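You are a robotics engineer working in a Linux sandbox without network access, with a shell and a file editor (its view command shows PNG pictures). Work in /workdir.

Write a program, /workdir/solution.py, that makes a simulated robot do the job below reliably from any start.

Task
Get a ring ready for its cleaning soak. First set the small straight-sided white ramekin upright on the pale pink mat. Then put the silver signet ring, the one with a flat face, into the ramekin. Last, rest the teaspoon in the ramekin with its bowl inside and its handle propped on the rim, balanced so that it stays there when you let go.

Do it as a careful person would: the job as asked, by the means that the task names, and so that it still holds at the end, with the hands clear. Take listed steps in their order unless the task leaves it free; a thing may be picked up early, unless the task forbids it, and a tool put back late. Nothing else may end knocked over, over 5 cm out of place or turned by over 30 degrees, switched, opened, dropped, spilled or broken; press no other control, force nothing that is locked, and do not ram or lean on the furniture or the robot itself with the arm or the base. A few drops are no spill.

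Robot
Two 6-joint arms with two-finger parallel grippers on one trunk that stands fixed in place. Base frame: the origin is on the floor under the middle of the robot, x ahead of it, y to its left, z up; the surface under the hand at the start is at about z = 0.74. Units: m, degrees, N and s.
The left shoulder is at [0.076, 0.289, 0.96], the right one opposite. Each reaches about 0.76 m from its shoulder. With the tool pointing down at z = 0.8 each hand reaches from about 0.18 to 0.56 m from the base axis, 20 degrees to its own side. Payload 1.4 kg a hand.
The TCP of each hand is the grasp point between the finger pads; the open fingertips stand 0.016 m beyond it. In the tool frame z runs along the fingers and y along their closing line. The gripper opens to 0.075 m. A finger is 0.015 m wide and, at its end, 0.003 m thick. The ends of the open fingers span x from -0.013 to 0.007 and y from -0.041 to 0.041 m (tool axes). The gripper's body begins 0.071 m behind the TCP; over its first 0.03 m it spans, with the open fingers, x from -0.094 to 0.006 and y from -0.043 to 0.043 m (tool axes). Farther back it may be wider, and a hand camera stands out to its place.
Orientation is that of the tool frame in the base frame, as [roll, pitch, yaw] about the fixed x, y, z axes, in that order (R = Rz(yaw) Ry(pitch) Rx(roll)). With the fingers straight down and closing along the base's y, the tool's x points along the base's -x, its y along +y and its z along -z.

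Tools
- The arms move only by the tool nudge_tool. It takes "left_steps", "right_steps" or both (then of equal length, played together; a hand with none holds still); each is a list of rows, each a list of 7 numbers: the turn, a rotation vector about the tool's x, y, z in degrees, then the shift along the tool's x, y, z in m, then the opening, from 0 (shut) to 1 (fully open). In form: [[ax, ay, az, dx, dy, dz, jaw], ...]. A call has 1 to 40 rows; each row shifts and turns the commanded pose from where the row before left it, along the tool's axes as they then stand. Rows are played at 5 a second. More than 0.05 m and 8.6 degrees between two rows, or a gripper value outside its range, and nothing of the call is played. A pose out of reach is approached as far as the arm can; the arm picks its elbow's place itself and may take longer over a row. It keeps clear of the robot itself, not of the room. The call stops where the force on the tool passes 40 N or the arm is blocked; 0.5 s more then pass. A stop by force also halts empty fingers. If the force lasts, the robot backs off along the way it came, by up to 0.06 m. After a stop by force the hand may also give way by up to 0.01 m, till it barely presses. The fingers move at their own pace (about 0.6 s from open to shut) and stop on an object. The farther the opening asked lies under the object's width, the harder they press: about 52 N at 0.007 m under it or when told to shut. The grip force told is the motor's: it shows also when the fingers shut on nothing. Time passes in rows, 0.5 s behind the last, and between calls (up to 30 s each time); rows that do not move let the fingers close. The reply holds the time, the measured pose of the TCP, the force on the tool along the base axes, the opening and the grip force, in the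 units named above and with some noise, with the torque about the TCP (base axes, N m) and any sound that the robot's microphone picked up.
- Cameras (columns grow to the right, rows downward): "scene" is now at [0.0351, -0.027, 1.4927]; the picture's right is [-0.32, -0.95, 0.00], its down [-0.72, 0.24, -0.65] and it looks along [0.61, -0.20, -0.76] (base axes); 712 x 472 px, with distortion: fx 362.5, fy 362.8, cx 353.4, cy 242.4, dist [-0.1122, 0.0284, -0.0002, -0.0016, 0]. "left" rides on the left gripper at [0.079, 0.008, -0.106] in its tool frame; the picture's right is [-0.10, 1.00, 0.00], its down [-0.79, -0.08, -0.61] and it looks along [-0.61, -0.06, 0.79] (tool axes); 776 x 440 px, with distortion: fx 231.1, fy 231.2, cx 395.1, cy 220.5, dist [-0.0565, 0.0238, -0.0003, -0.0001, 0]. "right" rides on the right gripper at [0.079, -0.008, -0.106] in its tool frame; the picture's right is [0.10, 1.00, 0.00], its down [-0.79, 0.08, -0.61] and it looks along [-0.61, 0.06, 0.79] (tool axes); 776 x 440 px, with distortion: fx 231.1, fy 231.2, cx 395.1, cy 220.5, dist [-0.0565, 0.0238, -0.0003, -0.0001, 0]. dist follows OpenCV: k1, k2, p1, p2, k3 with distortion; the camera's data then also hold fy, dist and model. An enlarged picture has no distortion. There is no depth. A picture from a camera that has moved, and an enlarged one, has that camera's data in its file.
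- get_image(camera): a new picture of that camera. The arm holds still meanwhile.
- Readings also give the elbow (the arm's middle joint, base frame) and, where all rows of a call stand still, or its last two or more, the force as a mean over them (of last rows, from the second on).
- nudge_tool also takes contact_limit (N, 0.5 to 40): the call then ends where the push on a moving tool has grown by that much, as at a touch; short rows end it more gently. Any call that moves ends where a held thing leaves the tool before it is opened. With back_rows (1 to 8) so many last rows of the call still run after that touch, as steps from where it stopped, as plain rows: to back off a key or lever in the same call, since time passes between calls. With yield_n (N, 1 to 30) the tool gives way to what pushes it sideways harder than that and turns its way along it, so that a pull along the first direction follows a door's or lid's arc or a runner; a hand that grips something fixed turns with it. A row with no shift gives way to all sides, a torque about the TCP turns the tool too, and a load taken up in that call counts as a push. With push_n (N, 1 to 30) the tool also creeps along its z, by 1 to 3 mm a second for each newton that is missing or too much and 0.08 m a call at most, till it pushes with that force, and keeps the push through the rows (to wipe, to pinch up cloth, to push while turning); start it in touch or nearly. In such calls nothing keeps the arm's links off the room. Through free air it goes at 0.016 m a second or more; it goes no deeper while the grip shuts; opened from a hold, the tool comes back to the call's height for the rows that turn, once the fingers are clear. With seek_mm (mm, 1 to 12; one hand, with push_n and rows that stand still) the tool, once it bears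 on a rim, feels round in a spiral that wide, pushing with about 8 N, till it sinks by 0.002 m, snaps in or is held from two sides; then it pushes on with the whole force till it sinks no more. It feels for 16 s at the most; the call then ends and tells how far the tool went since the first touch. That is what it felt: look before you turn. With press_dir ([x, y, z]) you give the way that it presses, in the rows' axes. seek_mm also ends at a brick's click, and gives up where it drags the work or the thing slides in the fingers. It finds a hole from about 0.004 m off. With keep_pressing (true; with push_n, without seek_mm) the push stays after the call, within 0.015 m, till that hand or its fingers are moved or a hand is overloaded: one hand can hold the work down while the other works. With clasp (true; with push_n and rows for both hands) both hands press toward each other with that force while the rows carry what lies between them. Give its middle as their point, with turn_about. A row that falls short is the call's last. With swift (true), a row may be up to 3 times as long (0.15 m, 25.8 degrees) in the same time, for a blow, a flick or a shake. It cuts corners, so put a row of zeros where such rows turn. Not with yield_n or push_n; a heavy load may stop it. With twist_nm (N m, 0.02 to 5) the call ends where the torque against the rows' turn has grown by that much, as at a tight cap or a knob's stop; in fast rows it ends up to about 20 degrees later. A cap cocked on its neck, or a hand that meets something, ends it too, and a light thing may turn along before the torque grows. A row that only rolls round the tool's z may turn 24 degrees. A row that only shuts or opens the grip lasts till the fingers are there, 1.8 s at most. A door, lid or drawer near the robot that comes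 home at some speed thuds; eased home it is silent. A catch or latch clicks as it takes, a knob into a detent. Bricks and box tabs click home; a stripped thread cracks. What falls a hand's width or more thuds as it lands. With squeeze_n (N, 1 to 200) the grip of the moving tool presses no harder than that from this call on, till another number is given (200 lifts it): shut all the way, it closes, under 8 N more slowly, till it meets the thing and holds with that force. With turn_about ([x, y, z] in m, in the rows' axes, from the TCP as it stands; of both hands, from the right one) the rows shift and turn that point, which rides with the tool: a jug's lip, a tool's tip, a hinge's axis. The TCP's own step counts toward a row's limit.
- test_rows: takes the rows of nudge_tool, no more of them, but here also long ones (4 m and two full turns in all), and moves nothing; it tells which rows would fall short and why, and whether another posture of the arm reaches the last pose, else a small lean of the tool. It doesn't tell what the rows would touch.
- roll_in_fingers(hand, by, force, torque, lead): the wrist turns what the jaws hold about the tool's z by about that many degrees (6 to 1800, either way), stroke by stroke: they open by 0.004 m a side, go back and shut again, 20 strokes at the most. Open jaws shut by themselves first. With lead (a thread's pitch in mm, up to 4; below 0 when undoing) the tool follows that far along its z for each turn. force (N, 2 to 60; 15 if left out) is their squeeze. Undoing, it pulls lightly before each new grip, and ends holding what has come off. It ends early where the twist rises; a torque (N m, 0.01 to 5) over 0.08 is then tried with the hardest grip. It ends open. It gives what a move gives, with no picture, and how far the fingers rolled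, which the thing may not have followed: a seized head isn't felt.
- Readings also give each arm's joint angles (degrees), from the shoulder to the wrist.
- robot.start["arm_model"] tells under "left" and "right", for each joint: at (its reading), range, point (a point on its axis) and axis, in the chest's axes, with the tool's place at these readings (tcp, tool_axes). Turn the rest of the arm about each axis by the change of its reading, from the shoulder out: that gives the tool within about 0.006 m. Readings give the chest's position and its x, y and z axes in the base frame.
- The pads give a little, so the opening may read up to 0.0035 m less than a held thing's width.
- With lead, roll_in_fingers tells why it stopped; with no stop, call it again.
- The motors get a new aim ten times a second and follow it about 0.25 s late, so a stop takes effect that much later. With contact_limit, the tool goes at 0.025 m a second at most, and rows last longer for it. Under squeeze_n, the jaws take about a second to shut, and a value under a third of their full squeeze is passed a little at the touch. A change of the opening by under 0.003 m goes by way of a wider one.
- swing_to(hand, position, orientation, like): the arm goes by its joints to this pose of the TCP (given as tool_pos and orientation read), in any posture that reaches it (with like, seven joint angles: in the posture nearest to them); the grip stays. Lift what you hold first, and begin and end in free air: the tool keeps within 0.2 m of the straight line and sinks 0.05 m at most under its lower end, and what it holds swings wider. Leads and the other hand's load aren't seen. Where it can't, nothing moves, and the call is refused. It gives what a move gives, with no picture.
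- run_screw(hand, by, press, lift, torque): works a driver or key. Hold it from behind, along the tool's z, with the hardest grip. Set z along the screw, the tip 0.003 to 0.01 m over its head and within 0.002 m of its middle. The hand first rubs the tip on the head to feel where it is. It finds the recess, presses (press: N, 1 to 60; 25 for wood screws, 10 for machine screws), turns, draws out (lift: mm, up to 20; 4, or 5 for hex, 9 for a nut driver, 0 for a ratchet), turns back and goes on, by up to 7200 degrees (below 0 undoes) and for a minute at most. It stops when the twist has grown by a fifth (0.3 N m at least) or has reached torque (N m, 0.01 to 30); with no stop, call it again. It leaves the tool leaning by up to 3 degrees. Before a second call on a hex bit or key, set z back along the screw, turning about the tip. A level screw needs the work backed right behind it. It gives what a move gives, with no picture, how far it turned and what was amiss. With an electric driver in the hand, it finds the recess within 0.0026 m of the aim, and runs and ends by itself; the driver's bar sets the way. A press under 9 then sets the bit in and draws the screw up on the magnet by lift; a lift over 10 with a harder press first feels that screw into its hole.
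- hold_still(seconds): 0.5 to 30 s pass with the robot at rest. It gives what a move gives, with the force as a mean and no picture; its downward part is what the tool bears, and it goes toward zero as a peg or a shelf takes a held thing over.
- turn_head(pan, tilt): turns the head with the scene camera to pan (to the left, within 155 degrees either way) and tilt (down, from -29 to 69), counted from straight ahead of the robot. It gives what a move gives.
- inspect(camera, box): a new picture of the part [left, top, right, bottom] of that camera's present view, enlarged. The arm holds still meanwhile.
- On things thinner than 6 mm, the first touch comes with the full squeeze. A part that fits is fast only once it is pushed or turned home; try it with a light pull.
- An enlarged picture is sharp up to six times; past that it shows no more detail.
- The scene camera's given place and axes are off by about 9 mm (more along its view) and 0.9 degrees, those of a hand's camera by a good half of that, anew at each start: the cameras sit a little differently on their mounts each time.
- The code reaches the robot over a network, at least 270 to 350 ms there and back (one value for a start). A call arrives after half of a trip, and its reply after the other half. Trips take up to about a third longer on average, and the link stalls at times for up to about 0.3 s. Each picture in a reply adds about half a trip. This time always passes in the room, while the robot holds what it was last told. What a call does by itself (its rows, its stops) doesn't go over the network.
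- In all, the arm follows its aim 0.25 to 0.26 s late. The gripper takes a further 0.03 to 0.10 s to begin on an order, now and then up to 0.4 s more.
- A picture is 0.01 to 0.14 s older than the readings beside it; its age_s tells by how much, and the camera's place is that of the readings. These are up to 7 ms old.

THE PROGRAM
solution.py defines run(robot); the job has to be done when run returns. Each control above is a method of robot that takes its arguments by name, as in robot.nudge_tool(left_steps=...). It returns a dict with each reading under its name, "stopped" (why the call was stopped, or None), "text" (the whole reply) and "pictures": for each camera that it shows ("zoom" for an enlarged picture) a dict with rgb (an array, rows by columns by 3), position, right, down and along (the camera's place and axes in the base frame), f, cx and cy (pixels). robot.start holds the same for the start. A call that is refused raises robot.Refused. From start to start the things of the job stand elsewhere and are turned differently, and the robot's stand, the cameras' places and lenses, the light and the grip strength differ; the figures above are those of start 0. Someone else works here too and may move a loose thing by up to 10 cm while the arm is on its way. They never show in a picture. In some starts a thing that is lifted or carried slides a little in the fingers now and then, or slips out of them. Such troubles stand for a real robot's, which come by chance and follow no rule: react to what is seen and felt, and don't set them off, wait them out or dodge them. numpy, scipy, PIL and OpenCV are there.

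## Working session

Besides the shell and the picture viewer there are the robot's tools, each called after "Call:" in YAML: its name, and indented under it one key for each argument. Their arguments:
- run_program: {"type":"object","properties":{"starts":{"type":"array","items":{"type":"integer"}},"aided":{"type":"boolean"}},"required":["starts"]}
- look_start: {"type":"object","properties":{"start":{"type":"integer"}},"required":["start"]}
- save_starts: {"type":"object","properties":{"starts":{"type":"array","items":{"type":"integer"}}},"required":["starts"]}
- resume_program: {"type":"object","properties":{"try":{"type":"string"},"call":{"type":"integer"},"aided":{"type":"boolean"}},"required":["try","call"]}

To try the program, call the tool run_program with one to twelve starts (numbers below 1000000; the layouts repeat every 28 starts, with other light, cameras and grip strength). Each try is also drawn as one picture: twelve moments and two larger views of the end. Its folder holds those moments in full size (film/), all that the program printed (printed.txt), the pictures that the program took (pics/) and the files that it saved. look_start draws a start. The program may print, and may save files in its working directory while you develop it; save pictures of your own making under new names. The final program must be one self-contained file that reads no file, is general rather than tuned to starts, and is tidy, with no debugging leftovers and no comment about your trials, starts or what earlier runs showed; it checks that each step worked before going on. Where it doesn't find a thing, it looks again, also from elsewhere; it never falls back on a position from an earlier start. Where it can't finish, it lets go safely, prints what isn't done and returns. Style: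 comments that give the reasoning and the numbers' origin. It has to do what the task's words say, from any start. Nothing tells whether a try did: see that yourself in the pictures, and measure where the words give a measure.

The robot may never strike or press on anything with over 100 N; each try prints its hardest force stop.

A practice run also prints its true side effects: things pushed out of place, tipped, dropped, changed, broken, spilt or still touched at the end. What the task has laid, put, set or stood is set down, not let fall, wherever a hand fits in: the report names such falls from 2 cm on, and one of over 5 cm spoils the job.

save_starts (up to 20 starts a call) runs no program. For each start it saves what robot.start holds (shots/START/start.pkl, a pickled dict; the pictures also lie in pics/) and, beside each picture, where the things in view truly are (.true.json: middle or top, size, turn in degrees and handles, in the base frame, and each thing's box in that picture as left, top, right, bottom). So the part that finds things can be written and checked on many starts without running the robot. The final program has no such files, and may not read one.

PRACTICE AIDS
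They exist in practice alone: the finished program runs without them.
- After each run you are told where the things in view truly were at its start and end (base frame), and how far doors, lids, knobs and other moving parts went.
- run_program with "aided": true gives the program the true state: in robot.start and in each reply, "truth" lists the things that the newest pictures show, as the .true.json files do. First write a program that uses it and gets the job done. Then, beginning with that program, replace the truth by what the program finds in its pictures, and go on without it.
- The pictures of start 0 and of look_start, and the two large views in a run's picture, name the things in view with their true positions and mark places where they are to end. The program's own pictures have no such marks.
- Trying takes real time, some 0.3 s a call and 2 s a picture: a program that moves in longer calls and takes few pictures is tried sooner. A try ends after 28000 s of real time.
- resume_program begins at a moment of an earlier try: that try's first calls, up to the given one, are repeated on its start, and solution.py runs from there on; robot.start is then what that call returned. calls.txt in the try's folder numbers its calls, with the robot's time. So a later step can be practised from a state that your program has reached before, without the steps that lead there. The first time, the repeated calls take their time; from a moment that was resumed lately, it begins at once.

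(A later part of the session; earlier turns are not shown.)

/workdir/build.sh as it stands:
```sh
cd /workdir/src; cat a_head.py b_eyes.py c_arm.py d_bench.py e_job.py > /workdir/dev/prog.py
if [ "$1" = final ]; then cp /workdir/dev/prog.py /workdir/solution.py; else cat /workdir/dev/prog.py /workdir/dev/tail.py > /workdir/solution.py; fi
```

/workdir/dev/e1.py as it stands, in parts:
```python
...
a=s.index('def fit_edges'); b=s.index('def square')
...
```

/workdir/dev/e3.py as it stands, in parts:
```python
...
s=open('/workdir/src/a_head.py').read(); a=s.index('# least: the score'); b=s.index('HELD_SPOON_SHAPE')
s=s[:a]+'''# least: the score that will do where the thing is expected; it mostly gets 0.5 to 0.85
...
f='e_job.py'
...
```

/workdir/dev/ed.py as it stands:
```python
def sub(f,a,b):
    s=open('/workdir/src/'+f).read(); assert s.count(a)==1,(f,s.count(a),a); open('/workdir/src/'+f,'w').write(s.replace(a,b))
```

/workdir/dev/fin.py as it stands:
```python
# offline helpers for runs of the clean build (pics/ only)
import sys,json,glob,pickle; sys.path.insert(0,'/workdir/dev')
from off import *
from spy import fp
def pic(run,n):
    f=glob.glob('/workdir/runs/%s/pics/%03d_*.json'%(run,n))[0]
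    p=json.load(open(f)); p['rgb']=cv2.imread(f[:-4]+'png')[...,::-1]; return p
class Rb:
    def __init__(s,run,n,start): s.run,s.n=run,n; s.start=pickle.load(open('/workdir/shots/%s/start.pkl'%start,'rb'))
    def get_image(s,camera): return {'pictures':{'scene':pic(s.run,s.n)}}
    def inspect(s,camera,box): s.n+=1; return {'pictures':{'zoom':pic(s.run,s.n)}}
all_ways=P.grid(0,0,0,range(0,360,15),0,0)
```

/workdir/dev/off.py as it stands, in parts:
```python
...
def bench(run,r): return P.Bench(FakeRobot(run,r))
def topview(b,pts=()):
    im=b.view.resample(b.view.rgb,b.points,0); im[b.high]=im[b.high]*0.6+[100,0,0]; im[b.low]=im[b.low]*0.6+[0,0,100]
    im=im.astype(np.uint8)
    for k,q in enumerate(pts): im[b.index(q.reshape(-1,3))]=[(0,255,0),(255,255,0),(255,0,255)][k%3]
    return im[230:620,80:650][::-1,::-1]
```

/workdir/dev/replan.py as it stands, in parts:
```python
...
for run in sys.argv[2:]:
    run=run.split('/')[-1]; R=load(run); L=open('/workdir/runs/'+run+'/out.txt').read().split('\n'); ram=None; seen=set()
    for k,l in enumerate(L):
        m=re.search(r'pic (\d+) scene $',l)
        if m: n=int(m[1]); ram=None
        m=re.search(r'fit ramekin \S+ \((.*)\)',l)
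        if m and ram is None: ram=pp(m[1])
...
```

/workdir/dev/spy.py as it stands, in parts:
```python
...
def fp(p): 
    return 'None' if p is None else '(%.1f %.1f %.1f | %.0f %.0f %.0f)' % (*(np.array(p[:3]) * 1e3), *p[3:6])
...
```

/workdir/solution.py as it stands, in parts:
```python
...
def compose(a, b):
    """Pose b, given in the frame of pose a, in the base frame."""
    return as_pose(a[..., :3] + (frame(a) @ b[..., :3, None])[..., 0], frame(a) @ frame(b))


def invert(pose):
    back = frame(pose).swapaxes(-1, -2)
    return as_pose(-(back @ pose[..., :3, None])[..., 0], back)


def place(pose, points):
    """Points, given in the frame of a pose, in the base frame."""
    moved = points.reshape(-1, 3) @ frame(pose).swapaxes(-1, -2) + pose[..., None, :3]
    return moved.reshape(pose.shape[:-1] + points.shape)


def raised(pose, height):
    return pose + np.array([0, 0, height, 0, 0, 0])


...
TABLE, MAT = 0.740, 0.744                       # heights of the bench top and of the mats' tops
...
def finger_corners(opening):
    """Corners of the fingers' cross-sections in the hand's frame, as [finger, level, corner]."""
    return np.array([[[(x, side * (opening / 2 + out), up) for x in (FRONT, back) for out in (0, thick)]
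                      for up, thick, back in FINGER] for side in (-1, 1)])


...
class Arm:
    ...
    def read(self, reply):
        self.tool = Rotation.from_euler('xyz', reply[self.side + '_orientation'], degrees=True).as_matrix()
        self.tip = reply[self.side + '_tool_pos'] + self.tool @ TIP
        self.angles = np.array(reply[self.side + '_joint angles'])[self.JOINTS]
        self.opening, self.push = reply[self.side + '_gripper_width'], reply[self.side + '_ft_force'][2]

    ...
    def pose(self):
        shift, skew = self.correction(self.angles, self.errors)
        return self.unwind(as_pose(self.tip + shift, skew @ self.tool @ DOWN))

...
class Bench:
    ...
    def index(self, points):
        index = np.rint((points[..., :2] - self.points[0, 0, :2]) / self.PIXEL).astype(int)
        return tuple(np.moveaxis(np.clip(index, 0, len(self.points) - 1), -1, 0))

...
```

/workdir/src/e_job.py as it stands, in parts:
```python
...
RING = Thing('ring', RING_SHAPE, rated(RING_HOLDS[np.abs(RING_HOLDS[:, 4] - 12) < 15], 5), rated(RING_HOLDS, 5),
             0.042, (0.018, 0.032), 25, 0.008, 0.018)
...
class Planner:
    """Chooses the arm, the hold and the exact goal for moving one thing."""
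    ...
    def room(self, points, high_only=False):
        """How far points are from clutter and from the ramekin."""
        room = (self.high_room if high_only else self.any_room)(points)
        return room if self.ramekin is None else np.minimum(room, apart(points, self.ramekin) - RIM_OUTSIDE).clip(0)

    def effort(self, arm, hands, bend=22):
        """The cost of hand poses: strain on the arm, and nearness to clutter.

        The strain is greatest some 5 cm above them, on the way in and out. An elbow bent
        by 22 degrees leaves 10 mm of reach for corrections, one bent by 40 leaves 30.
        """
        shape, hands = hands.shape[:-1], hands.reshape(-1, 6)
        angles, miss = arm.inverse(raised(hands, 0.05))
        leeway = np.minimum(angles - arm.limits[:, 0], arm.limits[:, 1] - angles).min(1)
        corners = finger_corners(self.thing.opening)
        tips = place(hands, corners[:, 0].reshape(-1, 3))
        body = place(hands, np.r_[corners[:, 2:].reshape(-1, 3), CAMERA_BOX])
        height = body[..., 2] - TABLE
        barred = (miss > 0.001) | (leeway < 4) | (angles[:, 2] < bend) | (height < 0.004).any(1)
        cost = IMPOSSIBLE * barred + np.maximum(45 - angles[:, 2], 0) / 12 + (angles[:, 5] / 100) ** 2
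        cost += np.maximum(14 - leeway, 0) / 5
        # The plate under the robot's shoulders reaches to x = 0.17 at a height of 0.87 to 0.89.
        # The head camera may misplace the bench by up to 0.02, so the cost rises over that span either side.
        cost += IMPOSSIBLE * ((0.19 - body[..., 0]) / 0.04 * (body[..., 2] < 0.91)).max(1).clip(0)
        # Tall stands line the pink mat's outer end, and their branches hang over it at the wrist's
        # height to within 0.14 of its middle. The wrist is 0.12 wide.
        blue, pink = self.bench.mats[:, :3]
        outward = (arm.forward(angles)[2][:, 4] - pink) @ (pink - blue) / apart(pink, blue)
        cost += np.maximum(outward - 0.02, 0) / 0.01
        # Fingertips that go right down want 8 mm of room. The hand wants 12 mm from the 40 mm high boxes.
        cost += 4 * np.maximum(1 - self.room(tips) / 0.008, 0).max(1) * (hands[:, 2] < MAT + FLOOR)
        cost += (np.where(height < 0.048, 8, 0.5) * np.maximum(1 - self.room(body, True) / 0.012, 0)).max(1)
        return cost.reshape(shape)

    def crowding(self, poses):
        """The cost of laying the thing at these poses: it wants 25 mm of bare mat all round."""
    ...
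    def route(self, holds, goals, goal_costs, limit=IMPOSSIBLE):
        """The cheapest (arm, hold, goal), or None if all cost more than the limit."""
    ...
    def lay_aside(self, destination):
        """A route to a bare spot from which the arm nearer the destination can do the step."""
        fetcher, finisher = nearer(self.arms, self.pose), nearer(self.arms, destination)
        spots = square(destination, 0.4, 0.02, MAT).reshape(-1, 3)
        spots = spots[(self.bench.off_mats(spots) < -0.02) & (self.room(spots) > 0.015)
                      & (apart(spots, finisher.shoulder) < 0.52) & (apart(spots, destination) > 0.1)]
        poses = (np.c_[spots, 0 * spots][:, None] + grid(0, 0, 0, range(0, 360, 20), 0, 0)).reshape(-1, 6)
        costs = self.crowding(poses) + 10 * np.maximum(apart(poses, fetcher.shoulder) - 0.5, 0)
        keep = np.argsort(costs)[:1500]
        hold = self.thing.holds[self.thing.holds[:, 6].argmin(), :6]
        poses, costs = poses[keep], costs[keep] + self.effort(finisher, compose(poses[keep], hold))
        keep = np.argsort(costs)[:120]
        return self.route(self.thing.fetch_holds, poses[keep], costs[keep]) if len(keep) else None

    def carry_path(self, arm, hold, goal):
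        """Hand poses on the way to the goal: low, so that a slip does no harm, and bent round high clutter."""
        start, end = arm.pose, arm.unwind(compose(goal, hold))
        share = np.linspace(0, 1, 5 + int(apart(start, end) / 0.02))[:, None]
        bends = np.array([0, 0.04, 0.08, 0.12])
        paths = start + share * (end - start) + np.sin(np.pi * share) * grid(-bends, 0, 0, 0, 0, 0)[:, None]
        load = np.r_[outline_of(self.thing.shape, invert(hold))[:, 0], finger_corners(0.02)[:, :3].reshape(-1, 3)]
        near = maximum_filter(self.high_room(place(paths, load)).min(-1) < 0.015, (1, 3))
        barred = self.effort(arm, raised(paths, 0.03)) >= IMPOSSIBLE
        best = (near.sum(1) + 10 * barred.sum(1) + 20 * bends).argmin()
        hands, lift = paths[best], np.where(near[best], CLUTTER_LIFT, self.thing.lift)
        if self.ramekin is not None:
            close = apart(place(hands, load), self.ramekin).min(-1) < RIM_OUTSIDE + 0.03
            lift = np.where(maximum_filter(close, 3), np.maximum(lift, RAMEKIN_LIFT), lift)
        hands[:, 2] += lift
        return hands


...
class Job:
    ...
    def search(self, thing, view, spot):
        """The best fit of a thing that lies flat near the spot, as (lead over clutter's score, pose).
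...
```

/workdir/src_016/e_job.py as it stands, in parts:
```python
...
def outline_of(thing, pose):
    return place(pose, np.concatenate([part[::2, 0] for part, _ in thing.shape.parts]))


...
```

View /workdir/v/a.jpg

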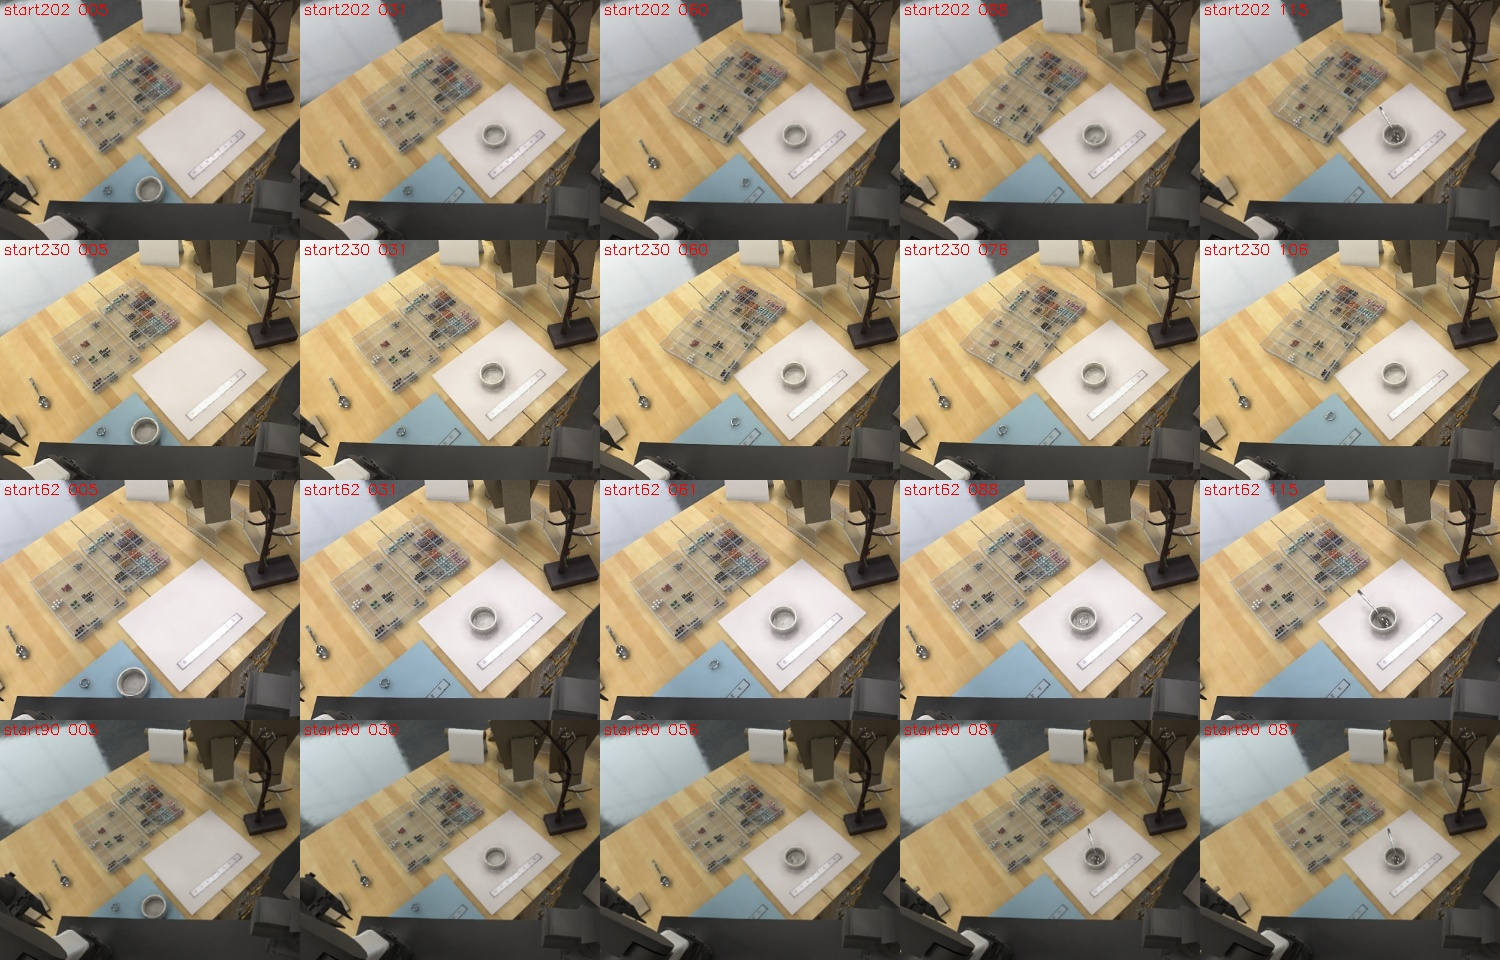

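```bash
cd /workdir/dev; cat > e32.py <<'E'
from ed import sub
sub('e_job.py', """        return cost.reshape(shape)

    def crowding""", """        # Tilted back, the gripper's body comes down almost as far as the fingertips, and would shove a box.
        base = place(hands, corners[:, -1].reshape(-1, 3))
        cost += 50 * (np.maximum(1 - self.room(base, True) / 0.025, 0) * (base[..., 2] < TABLE + 0.055)).max(1)
        return cost.reshape(shape)

    def crowding""")
sub('e_job.py', """        keep = np.argsort(costs)[:120]
""", """        keep = np.argsort(costs)[:120]
        if self.thing.shape.round:              # turning it would gain nothing
            poses[:, 3] = self.pose[3]
""")
sub('e_job.py', """        load = np.r_[outline_of(self.thing.shape, invert(hold))[:, 0], finger_corners(0.02)[:, :3].reshape(-1, 3)]
""", """        corners = finger_corners(0.02).reshape(-1, 3)
        low = place(start, corners)[:, 2] < start[2] + 0.035    # the rest passes over the boxes anyway
        load = np.r_[outline_of(self.thing.shape, invert(hold))[:, 0], corners[low]]
""")
E
python3 e32.py; cd ..; bash build.sh; cp final_027.py solution.py; cat > dev/t6.py <<'E'
from fin import *
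for run in ['032_start118','032_start146','032_start202','032_start230','026_start62','026_start90']:
    R=load(run); L=open('/workdir/runs/'+run+'/out.txt').read(); import re
    k=L.index('TRANSFER ring'); n=int(re.findall(r'pic (\d+) scene $',L[:k],re.M)[-1])
    pp=lambda s:(lambda v:np.r_[np.array(v[:3])/1e3,v[3:]])([float(x) for x in s.replace('|',' ').split()])
    ring=pp(re.search(r'TRANSFER ring \((.*)\)',L)[1]); ram=pp(re.findall(r'fit ramekin \S+ \((.*)\)',L[:k])[-1])
    job=P.Job(Rb(run,0,118)); job.bench=b=bench(run,R[n]); pl=P.Planner(job,P.RING,ring,ram); goals=P.raised(ram,P.FLOOR)+all_ways
    r=pl.route(P.RING.holds,goals,0,P.RISKY); kind='D' if r else 'A'; r=r or pl.lay_aside(goals[0])
    print(run,fp(ring),kind,r and (r[0].side,fp(r[1]),fp(r[2])), r and (pl.effort(r[0],P.compose(ring,r[1])[None]).round(1),pl.effort(r[0],P.compose(r[2],r[1])[None]).round(1)))
    if run.endswith('146'):
        c=P.finger_corners(0.042).reshape(-1,3)
        cv2.imwrite('/workdir/v/a.jpg',cv2.resize(topview(b,[P.place(P.compose(ring,r[1]),c),P.place(P.compose(r[2],r[1]),c)])[60:330,0:330,::-1],None,fx=2.5,fy=2.5,interpolation=cv2.INTER_NEAREST))
E
cd dev; python3 t6.py
```

```text
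032_start118 (211.4 337.7 744.0 | 0 0 0) A ('left', '(-1.5 5.6 2.9 | -75 -35 0)', '(260.6 246.2 744.0 | 0 0 0)') (array([44.5]), array([0.1]))
032_start146 (222.1 347.1 744.0 | 0 0 0) A ('left', '(-1.5 5.6 2.9 | -75 -35 0)', '(252.9 234.5 744.0 | 0 0 0)') (array([18.8]), array([0.1]))
032_start202 (227.2 334.2 744.0 | 0 0 0) A ('left', '(-1.5 5.6 2.9 | -75 -35 0)', '(276.9 242.4 744.0 | 0 0 0)') (array([6.]), array([0.1]))
032_start230 (228.9 333.3 744.0 | 0 0 0) A ('left', '(-1.5 5.6 2.9 | -75 -35 0)', '(277.8 239.8 744.0 | 0 0 0)') (array([0.8]), array([0.1]))
026_start62 (220.4 350.8 744.0 | 0 0 0) A ('left', '(-1.5 5.6 2.9 | -75 -35 0)', '(253.7 241.3 744.0 | 0 0 0)') (array([22.4]), array([0.1]))
026_start90 (231.9 330.9 744.0 | 0 0 0) A ('left', '(-1.3 4.8 2.5 | -75 -30 0)', '(279.4 237.1 744.0 | 0 0 0)') (array([1.2]), array([0.1]))
```

View /workdir/v/a.jpg

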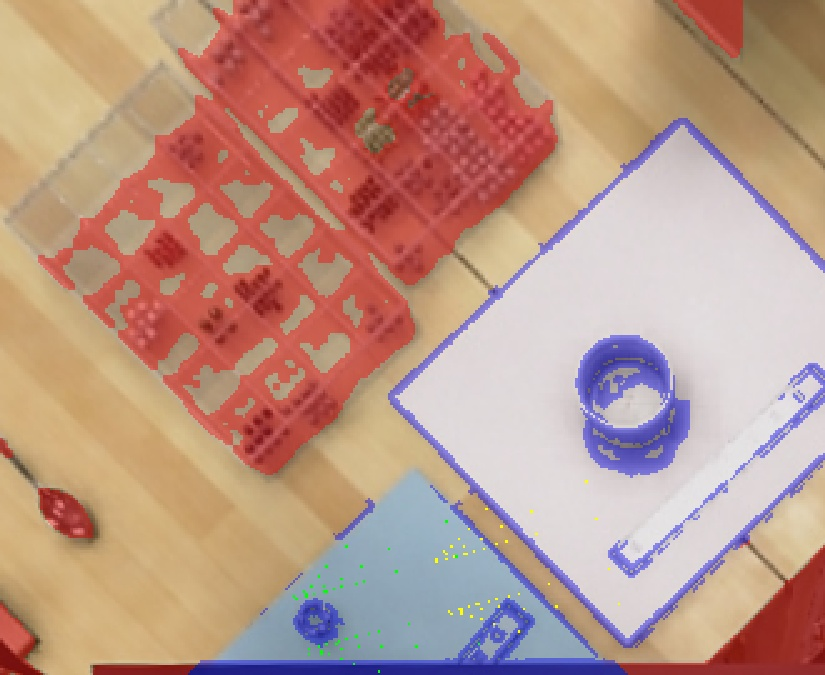

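```bash
cd /workdir; bash build.sh; cp -r src src_033
```

```text
(no output)
```

Call:
run_program:
  starts: [118,146,202,230,258,286]
  aided: true

```text
start 118: the program ran to its end; ended at 216 s after 123 calls; force stops 0; side effects: none; picture: runs/033_start118/film.png
truly, at the start (base frame, m): bead dish middle [0.219, 0.201, 0.763], turned 152.0 degrees; pink bead mat middle [0.414, 0.064, 0.742], turned 133.0 degrees; silver signet ring middle [0.224, 0.336, 0.748], turned -143.0 degrees; bead spoon middle [0.342, 0.564, 0.747], turned -137.0 degrees; short ruler middle [0.344, 0.01, 0.745], turned 133.0 degrees; blue bead mat middle [0.134, 0.301, 0.742], turned 134.0 degrees; long ruler middle [0.107, 0.275, 0.745], turned 140.0 degrees; silver loop earring middle [0.537, -0.038, 1.122], turned 135.0 degrees; far bead box lid middle [0.487, 0.402, 0.778], turned to -0.0 degrees (shut 0.0, open 115.0); silver disc earring middle [0.55, -0.099, 1.134], turned 135.0 degrees; far bead box middle [0.487, 0.403, 0.758], turned 135.0 degrees; wire script pendant middle [0.564, -0.117, 1.108], turned 135.0 degrees; beaded tassel earring middle [0.567, -0.155, 0.832], turned 135.0 degrees; purple bracelet middle [0.166, 0.654, 0.852], turned 135.0 degrees; branch earring stand middle [0.543, -0.145, 0.966], turned 135.0 degrees; rear top drawer middle [0.478, -0.016, 0.609], slid to 0.0 (shut 0.0, open 0.305)
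truly, at the end (base frame, m): bead dish middle [0.394, 0.083, 0.761], turned 98.0 degrees; pink bead mat middle [0.414, 0.064, 0.742], turned 134.0 degrees; silver signet ring middle [0.389, 0.08, 0.756], turned -27.0 degrees; bead spoon middle [0.421, 0.108, 0.778], turned -136.0 degrees; blue bead mat middle [0.134, 0.301, 0.742], turned 134.0 degrees; long ruler middle [0.107, 0.275, 0.745], turned 140.0 degrees; purple bracelet middle [0.166, 0.654, 0.852], turned 135.0 degrees; bracelet arm middle [0.184, 0.636, 0.81], turned 135.0 degrees; short ruler middle [0.344, 0.01, 0.745], turned 133.0 degrees; far bead box lid middle [0.487, 0.402, 0.778], turned to -0.0 degrees (shut 0.0, open 115.0); grey bead middle [0.456, 0.275, 0.748], turned 169.0 degrees; grey bead middle [0.463, 0.283, 0.748], turned 127.0 degrees; far bead box middle [0.487, 0.403, 0.758], turned 135.0 degrees; grey bead middle [0.463, 0.268, 0.748], turned -134.0 degrees; measuring jug middle [-0.127, 0.707, 0.812], turned 75.0 degrees; grey bead middle [0.505, 0.266, 0.748], turned -73.0 degrees
truly, parts that move: far bead box lid turns from 0 (shut) to 115 (open) degrees: -0 at the start, -0 to -0 on the way, -0 at the end; rear top drawer slides from 0 (shut) to 305 (open) mm: 0 at the start, 0 to 0 on the way, 0 at the end; near bead box lid turns from 0 (shut) to 115 (open) degrees: -0 at the start, -0 to -0 on the way, -0 at the end
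Looking again, as the left arm stopped (stopped in row 13 (left hand): the held thing left the tool; the commanded pose is now the measured one).
Done: the ramekin is on the pink mat, with the ring in it and the spoon propped on its rim.

start 146: the program ran to its end; ended at 190 s after 108 calls; force stops 0; side effects: none; picture: runs/033_start146/film.png
truly, at the start (base frame, m): bead dish middle [0.219, 0.201, 0.763], turned 152.0 degrees; pink bead mat middle [0.414, 0.064, 0.742], turned 133.0 degrees; silver signet ring middle [0.224, 0.336, 0.748], turned -143.0 degrees; bead spoon middle [0.342, 0.564, 0.747], turned -137.0 degrees; short ruler middle [0.344, 0.01, 0.745], turned 133.0 degrees; far bead box lid middle [0.487, 0.402, 0.778], turned to -0.0 degrees (shut 0.0, open 115.0); far bead box middle [0.487, 0.403, 0.758], turned 135.0 degrees; blue bead mat middle [0.134, 0.301, 0.742], turned 134.0 degrees; purple bracelet middle [0.166, 0.654, 0.852], turned 135.0 degrees; long ruler middle [0.107, 0.275, 0.745], turned 140.0 degrees; silver disc earring middle [0.55, -0.099, 1.134], turned 135.0 degrees; bracelet arm middle [0.184, 0.636, 0.81], turned 135.0 degrees; wire script pendant middle [0.564, -0.117, 1.108], turned 135.0 degrees; beaded tassel earring middle [0.567, -0.155, 0.832], turned 135.0 degrees; near bead box lid middle [0.64, 0.289, 0.778], turned to -0.0 degrees (shut 0.0, open 115.0); branch earring stand middle [0.543, -0.145, 0.966], turned 135.0 degrees
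truly, at the end (base frame, m): bead dish middle [0.395, 0.084, 0.761], turned 106.0 degrees; pink bead mat middle [0.414, 0.064, 0.742], turned 133.0 degrees; silver signet ring middle [0.39, 0.08, 0.756], turned 158.0 degrees; bead spoon middle [0.423, 0.111, 0.779], turned -135.0 degrees; blue bead mat middle [0.134, 0.302, 0.742], turned 134.0 degrees; long ruler middle [0.107, 0.275, 0.745], turned 140.0 degrees; purple bracelet middle [0.166, 0.654, 0.852], turned 135.0 degrees; bracelet arm middle [0.184, 0.636, 0.81], turned 135.0 degrees; short ruler middle [0.344, 0.01, 0.745], turned 133.0 degrees; grey bead middle [0.449, 0.283, 0.748], turned -97.0 degrees; far bead box lid middle [0.487, 0.402, 0.778], turned to -0.0 degrees (shut 0.0, open 115.0); grey bead middle [0.456, 0.29, 0.748], turned -32.0 degrees; grey bead middle [0.456, 0.275, 0.748], turned 169.0 degrees; grey bead middle [0.463, 0.283, 0.748], turned 127.0 degrees; far bead box middle [0.487, 0.403, 0.758], turned 135.0 degrees; grey bead middle [0.463, 0.268, 0.748], turned -134.0 degrees
truly, parts that move: far bead box lid turns from 0 (shut) to 115 (open) degrees: -0 at the start, -0 to -0 on the way, -0 at the end; near bead box lid turns from 0 (shut) to 115 (open) degrees: -0 at the start, -0 to -0 on the way, -0 at the end; rear top drawer slides from 0 (shut) to 305 (open) mm: 0 at the start, 0 to 0 on the way, 0 at the end
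Looking again, as the ring is not where it was.
Done: the ramekin is on the pink mat, with the ring in it and the spoon propped on its rim.

start 202: the program ran to its end; ended at 180 s after 102 calls; force stops 0; side effects: none; picture: runs/033_start202/film.png
truly, at the start (base frame, m): bead dish middle [0.219, 0.201, 0.763], turned 152.0 degrees; pink bead mat middle [0.414, 0.064, 0.742], turned 133.0 degrees; silver signet ring middle [0.224, 0.336, 0.748], turned -143.0 degrees; bead spoon middle [0.342, 0.564, 0.747], turned -137.0 degrees; short ruler middle [0.344, 0.01, 0.745], turned 133.0 degrees; far bead box lid middle [0.487, 0.402, 0.778], turned to -0.0 degrees (shut 0.0, open 115.0); far bead box middle [0.487, 0.403, 0.758], turned 135.0 degrees; silver loop earring middle [0.537, -0.038, 1.122], turned 135.0 degrees; purple bracelet middle [0.166, 0.654, 0.852], turned 135.0 degrees; blue bead mat middle [0.134, 0.301, 0.742], turned 134.0 degrees; bracelet arm middle [0.184, 0.636, 0.81], turned 135.0 degrees; silver disc earring middle [0.55, -0.099, 1.134], turned 135.0 degrees; long ruler middle [0.107, 0.275, 0.745], turned 140.0 degrees; wire script pendant middle [0.564, -0.117, 1.108], turned 135.0 degrees; beaded tassel earring middle [0.567, -0.155, 0.832], turned 135.0 degrees; branch earring stand middle [0.543, -0.145, 0.966], turned 135.0 degrees
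truly, at the end (base frame, m): bead dish middle [0.394, 0.083, 0.761], turned 106.0 degrees; pink bead mat middle [0.414, 0.064, 0.742], turned 134.0 degrees; silver signet ring middle [0.387, 0.081, 0.756], turned -66.0 degrees; bead spoon middle [0.427, 0.101, 0.778], turned -150.0 degrees; blue bead mat middle [0.135, 0.301, 0.742], turned 134.0 degrees; long ruler middle [0.108, 0.275, 0.745], turned 141.0 degrees; bracelet arm middle [0.184, 0.636, 0.81], turned 135.0 degrees; navy blue bead middle [0.352, 0.379, 0.748], turned 67.0 degrees; navy blue bead middle [0.359, 0.386, 0.748], turned 25.0 degrees; navy blue bead middle [0.359, 0.372, 0.748], turned -177.0 degrees; navy blue bead middle [0.367, 0.379, 0.748], turned -23.0 degrees; navy blue bead middle [0.366, 0.365, 0.748], turned -17.0 degrees; navy blue bead middle [0.374, 0.358, 0.748], turned -57.0 degrees; navy blue bead middle [0.381, 0.38, 0.748], turned 174.0 degrees; grey bead middle [0.382, 0.336, 0.748], turned -81.0 degrees; grey bead middle [0.39, 0.357, 0.748], turned 148.0 degrees
truly, parts that move: far bead box lid turns from 0 (shut) to 115 (open) degrees: -0 at the start, -0 to -0 on the way, -0 at the end; rear top drawer slides from 0 (shut) to 305 (open) mm: 0 at the start, 0 to 0 on the way, 0 at the end; near bead box lid turns from 0 (shut) to 115 (open) degrees: -0 at the start, -0 to -0 on the way, -0 at the end
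Done: the ramekin is on the pink mat, with the ring in it and the spoon propped on its rim.

start 230: the program ran to its end; ended at 172 s after 98 calls; force stops 0; side effects: none; picture: runs/033_start230/film.png
truly, at the start (base frame, m): bead dish middle [0.219, 0.201, 0.763], turned 152.0 degrees; pink bead mat middle [0.414, 0.064, 0.742], turned 133.0 degrees; silver signet ring middle [0.224, 0.336, 0.748], turned -143.0 degrees; bead spoon middle [0.342, 0.564, 0.747], turned -137.0 degrees; short ruler middle [0.344, 0.01, 0.745], turned 133.0 degrees; far bead box lid middle [0.487, 0.402, 0.778], turned to -0.0 degrees (shut 0.0, open 115.0); far bead box middle [0.487, 0.403, 0.758], turned 135.0 degrees; blue bead mat middle [0.134, 0.301, 0.742], turned 134.0 degrees; silver loop earring middle [0.537, -0.038, 1.122], turned 135.0 degrees; long ruler middle [0.107, 0.275, 0.745], turned 140.0 degrees; silver disc earring middle [0.55, -0.099, 1.134], turned 135.0 degrees; wire script pendant middle [0.564, -0.117, 1.108], turned 135.0 degrees; purple bracelet middle [0.166, 0.654, 0.852], turned 135.0 degrees; beaded tassel earring middle [0.567, -0.155, 0.832], turned 135.0 degrees; branch earring stand middle [0.543, -0.145, 0.966], turned 135.0 degrees; bracelet arm middle [0.184, 0.636, 0.81], turned 135.0 degrees
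truly, at the end (base frame, m): bead dish middle [0.392, 0.09, 0.761], turned 109.0 degrees; pink bead mat middle [0.414, 0.064, 0.742], turned 133.0 degrees; silver signet ring middle [0.384, 0.092, 0.756], turned -68.0 degrees; bead spoon middle [0.43, 0.09, 0.778], turned -180.0 degrees; blue bead mat middle [0.134, 0.302, 0.742], turned 134.0 degrees; long ruler middle [0.108, 0.275, 0.745], turned 140.0 degrees; bracelet arm middle [0.184, 0.636, 0.81], turned 135.0 degrees; navy blue bead middle [0.366, 0.365, 0.748], turned -17.0 degrees; navy blue bead middle [0.373, 0.372, 0.748], turned -10.0 degrees; navy blue bead middle [0.374, 0.358, 0.748], turned -57.0 degrees; navy blue bead middle [0.381, 0.38, 0.748], turned 174.0 degrees; navy blue bead middle [0.388, 0.372, 0.748], turned 106.0 degrees; grey bead middle [0.382, 0.336, 0.748], turned -81.0 degrees; grey bead middle [0.39, 0.357, 0.748], turned 148.0 degrees; grey bead middle [0.39, 0.342, 0.748], turned 153.0 degrees; grey bead middle [0.39, 0.327, 0.748], turned 151.0 degrees
truly, parts that move: far bead box lid turns from 0 (shut) to 115 (open) degrees: -0 at the start, -0 to -0 on the way, -0 at the end; rear top drawer slides from 0 (shut) to 305 (open) mm: 0 at the start, 0 to 0 on the way, 0 at the end; near bead box lid turns from 0 (shut) to 115 (open) degrees: -0 at the start, -0 to -0 on the way, -0 at the end
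Done: the ramekin is on the pink mat, with the ring in it and the spoon propped on its rim.

start 258: the program ran to its end; ended at 176 s after 98 calls; force stops 0; side effects: none; picture: runs/033_start258/film.png
truly, at the start (base frame, m): bead dish middle [0.219, 0.201, 0.763], turned 152.0 degrees; pink bead mat middle [0.414, 0.064, 0.742], turned 133.0 degrees; silver signet ring middle [0.224, 0.336, 0.748], turned -143.0 degrees; bead spoon middle [0.342, 0.564, 0.747], turned -137.0 degrees; short ruler middle [0.344, 0.01, 0.745], turned 133.0 degrees; far bead box lid middle [0.487, 0.402, 0.778], turned to -0.0 degrees (shut 0.0, open 115.0); far bead box middle [0.487, 0.403, 0.758], turned 135.0 degrees; purple bracelet middle [0.166, 0.654, 0.852], turned 135.0 degrees; blue bead mat middle [0.134, 0.301, 0.742], turned 134.0 degrees; silver loop earring middle [0.537, -0.038, 1.122], turned 135.0 degrees; bracelet arm middle [0.184, 0.636, 0.81], turned 135.0 degrees; long ruler middle [0.107, 0.275, 0.745], turned 140.0 degrees; silver disc earring middle [0.55, -0.099, 1.134], turned 135.0 degrees; wire script pendant middle [0.564, -0.117, 1.108], turned 135.0 degrees; beaded tassel earring middle [0.567, -0.155, 0.832], turned 135.0 degrees; branch earring stand middle [0.543, -0.145, 0.966], turned 135.0 degrees
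truly, at the end (base frame, m): bead dish middle [0.397, 0.083, 0.761], turned 104.0 degrees; pink bead mat middle [0.414, 0.064, 0.742], turned 133.0 degrees; silver signet ring middle [0.391, 0.078, 0.756], turned -15.0 degrees; bead spoon middle [0.417, 0.116, 0.778], turned -122.0 degrees; spring bead stopper middle [0.118, 0.401, 0.749], turned 135.0 degrees; spring bead stopper middle [0.075, 0.444, 0.749], turned 135.0 degrees; blue bead mat middle [0.134, 0.302, 0.742], turned 134.0 degrees; long ruler middle [0.107, 0.275, 0.745], turned 140.0 degrees; purple bracelet middle [0.166, 0.654, 0.852], turned 135.0 degrees; bracelet arm middle [0.184, 0.636, 0.81], turned 135.0 degrees; short ruler middle [0.344, 0.01, 0.745], turned 133.0 degrees; far bead box lid middle [0.487, 0.402, 0.778], turned to -0.0 degrees (shut 0.0, open 115.0); grey bead middle [0.449, 0.283, 0.748], turned -97.0 degrees; teal jar cap middle [0.035, 0.742, 0.809], turned 135.0 degrees; grey bead middle [0.456, 0.29, 0.748], turned -32.0 degrees; grey bead middle [0.456, 0.275, 0.748], turned 169.0 degrees
truly, parts that move: far bead box lid turns from 0 (shut) to 115 (open) degrees: -0 at the start, -0 to -0 on the way, -0 at the end; rear top drawer slides from 0 (shut) to 305 (open) mm: 0 at the start, 0 to 0 on the way, 0 at the end; near bead box lid turns from 0 (shut) to 115 (open) degrees: -0 at the start, -0 to -0 on the way, -0 at the end
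Done: the ramekin is on the pink mat, with the ring in it and the spoon propped on its rim.

start 286: the program ran to its end; ended at 182 s after 107 calls; force stops 0; side effects: none; picture: runs/033_start286/film.png
truly, at the start (base frame, m): bead dish middle [0.219, 0.201, 0.763], turned 152.0 degrees; pink bead mat middle [0.414, 0.064, 0.742], turned 133.0 degrees; silver signet ring middle [0.224, 0.336, 0.748], turned -143.0 degrees; bead spoon middle [0.342, 0.564, 0.747], turned -137.0 degrees; short ruler middle [0.344, 0.01, 0.745], turned 133.0 degrees; blue bead mat middle [0.134, 0.301, 0.742], turned 134.0 degrees; long ruler middle [0.107, 0.275, 0.745], turned 140.0 degrees; silver loop earring middle [0.537, -0.038, 1.122], turned 135.0 degrees; far bead box lid middle [0.487, 0.402, 0.778], turned to -0.0 degrees (shut 0.0, open 115.0); far bead box middle [0.487, 0.403, 0.758], turned 135.0 degrees; silver disc earring middle [0.55, -0.099, 1.134], turned 135.0 degrees; wire script pendant middle [0.564, -0.117, 1.108], turned 135.0 degrees; purple bracelet middle [0.166, 0.654, 0.852], turned 135.0 degrees; beaded tassel earring middle [0.567, -0.155, 0.832], turned 135.0 degrees; bracelet arm middle [0.184, 0.636, 0.81], turned 135.0 degrees; branch earring stand middle [0.543, -0.145, 0.966], turned 135.0 degrees
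truly, at the end (base frame, m): bead dish middle [0.396, 0.083, 0.761], turned 107.0 degrees; pink bead mat middle [0.414, 0.064, 0.742], turned 133.0 degrees; silver signet ring middle [0.389, 0.082, 0.756], turned -89.0 degrees; bead spoon middle [0.432, 0.091, 0.778], turned -166.0 degrees; blue bead mat middle [0.135, 0.301, 0.742], turned 134.0 degrees; long ruler middle [0.108, 0.275, 0.745], turned 141.0 degrees; bracelet arm middle [0.184, 0.636, 0.81], turned 135.0 degrees; navy blue bead middle [0.352, 0.379, 0.748], turned 67.0 degrees; navy blue bead middle [0.359, 0.386, 0.748], turned 25.0 degrees; navy blue bead middle [0.359, 0.372, 0.748], turned -177.0 degrees; navy blue bead middle [0.367, 0.379, 0.748], turned -23.0 degrees; navy blue bead middle [0.366, 0.365, 0.748], turned -17.0 degrees; navy blue bead middle [0.374, 0.387, 0.748], turned -25.0 degrees; navy blue bead middle [0.373, 0.372, 0.748], turned -10.0 degrees; navy blue bead middle [0.374, 0.358, 0.748], turned -57.0 degrees; navy blue bead middle [0.381, 0.38, 0.748], turned 174.0 degrees
truly, parts that move: far bead box lid turns from 0 (shut) to 115 (open) degrees: -0 at the start, -0 to -0 on the way, -0 at the end; rear top drawer slides from 0 (shut) to 305 (open) mm: 0 at the start, 0 to 0 on the way, 0 at the end; near bead box lid turns from 0 (shut) to 115 (open) degrees: -0 at the start, -0 to -0 on the way, -0 at the end
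Done: the ramekin is on the pink mat, with the ring in it and the spoon propped on its rim.
```

```bash
cd /workdir; cat > dev/diffs.py <<'E'
# first against last survey picture of each run: red where they differ
import sys,glob,json,cv2,numpy as np
ims=[]
for d in sys.argv[1:]:
    fs=sorted(glob.glob(d+'/pics/*_scene.png'))[1:]
    ax=lambda f:np.array(json.load(open(f[:-3]+'json'))['along'])
    first=[f for f in fs if np.abs(ax(f)-ax(fs[-1])).max()<0.01][0]
    a,b=[cv2.GaussianBlur(cv2.imread(f),(0,0),1).astype(np.float32) for f in (first,fs[-1])]
    m=np.abs(np.log(a+30)-np.log(b+30)).mean(2)>0.13
    im=(b*0.55+60).astype(np.uint8); im[m]=(0,0,255)
    im=cv2.resize(im[30:370,90:640],(260,160),interpolation=cv2.INTER_AREA); cv2.putText(im,d.split('/')[-1].replace('_start',' '),(3,12),0,0.45,(255,255,0),1); ims.append(im)
while len(ims)%6: ims.append(np.zeros_like(ims[0]))
cv2.imwrite('v/a.jpg',np.vstack([np.hstack(ims[i:i+6]) for i in range(0,len(ims),6)]))
E
python3 dev/diffs.py runs/027_* runs/028_* runs/032_start12[4-7] runs/032_start202 runs/033_* runs/026_start56
```

```text
(no output)
```

View /workdir/v/a.jpg

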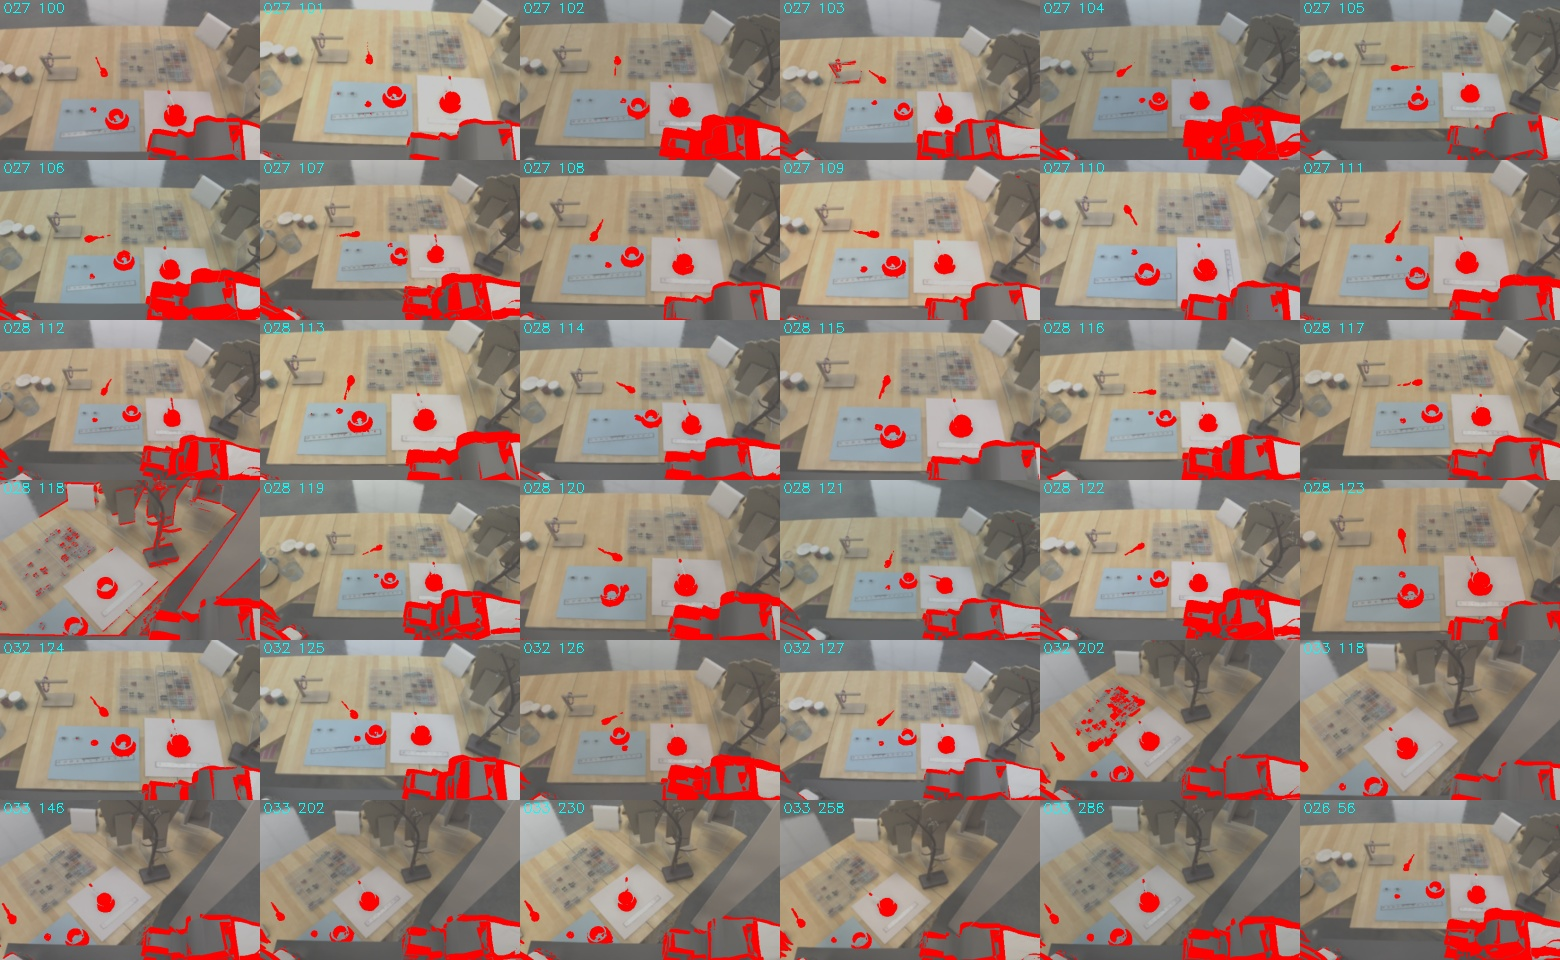

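```bash
cd /workdir; python3 - <<'E'
import cv2,glob,numpy as np
d='runs/027_start103'
fs=sorted(glob.glob(d+'/pics/*_scene.png'))[1:]
ims=[]
for f in fs[1:7]:
    im=cv2.resize(cv2.imread(f)[100:280,160:400],(400,300),interpolation=cv2.INTER_CUBIC); cv2.putText(im,f[-13:-10],(3,14),0,0.5,(0,0,255),1); ims.append(im)
while len(ims)<6: ims.append(ims[-1]*0)
ls=sorted(glob.glob(d+'/pics/*_left.png'))[1:]
print([f[-12:-9] for f in ls])
for f in ls[-6:]:
    im=cv2.resize(cv2.imread(f)[:,95:682],(400,300)); cv2.putText(im,f[-12:-9],(3,14),0,0.5,(0,0,255),1); ims.append(im)
while len(ims)%4: ims.append(ims[-1]*0)
cv2.imwrite('v/a.jpg',np.vstack([np.hstack(ims[i:i+4]) for i in range(0,len(ims),4)]))
E
```

```text
['078', '082', '111', '114', '124']
```

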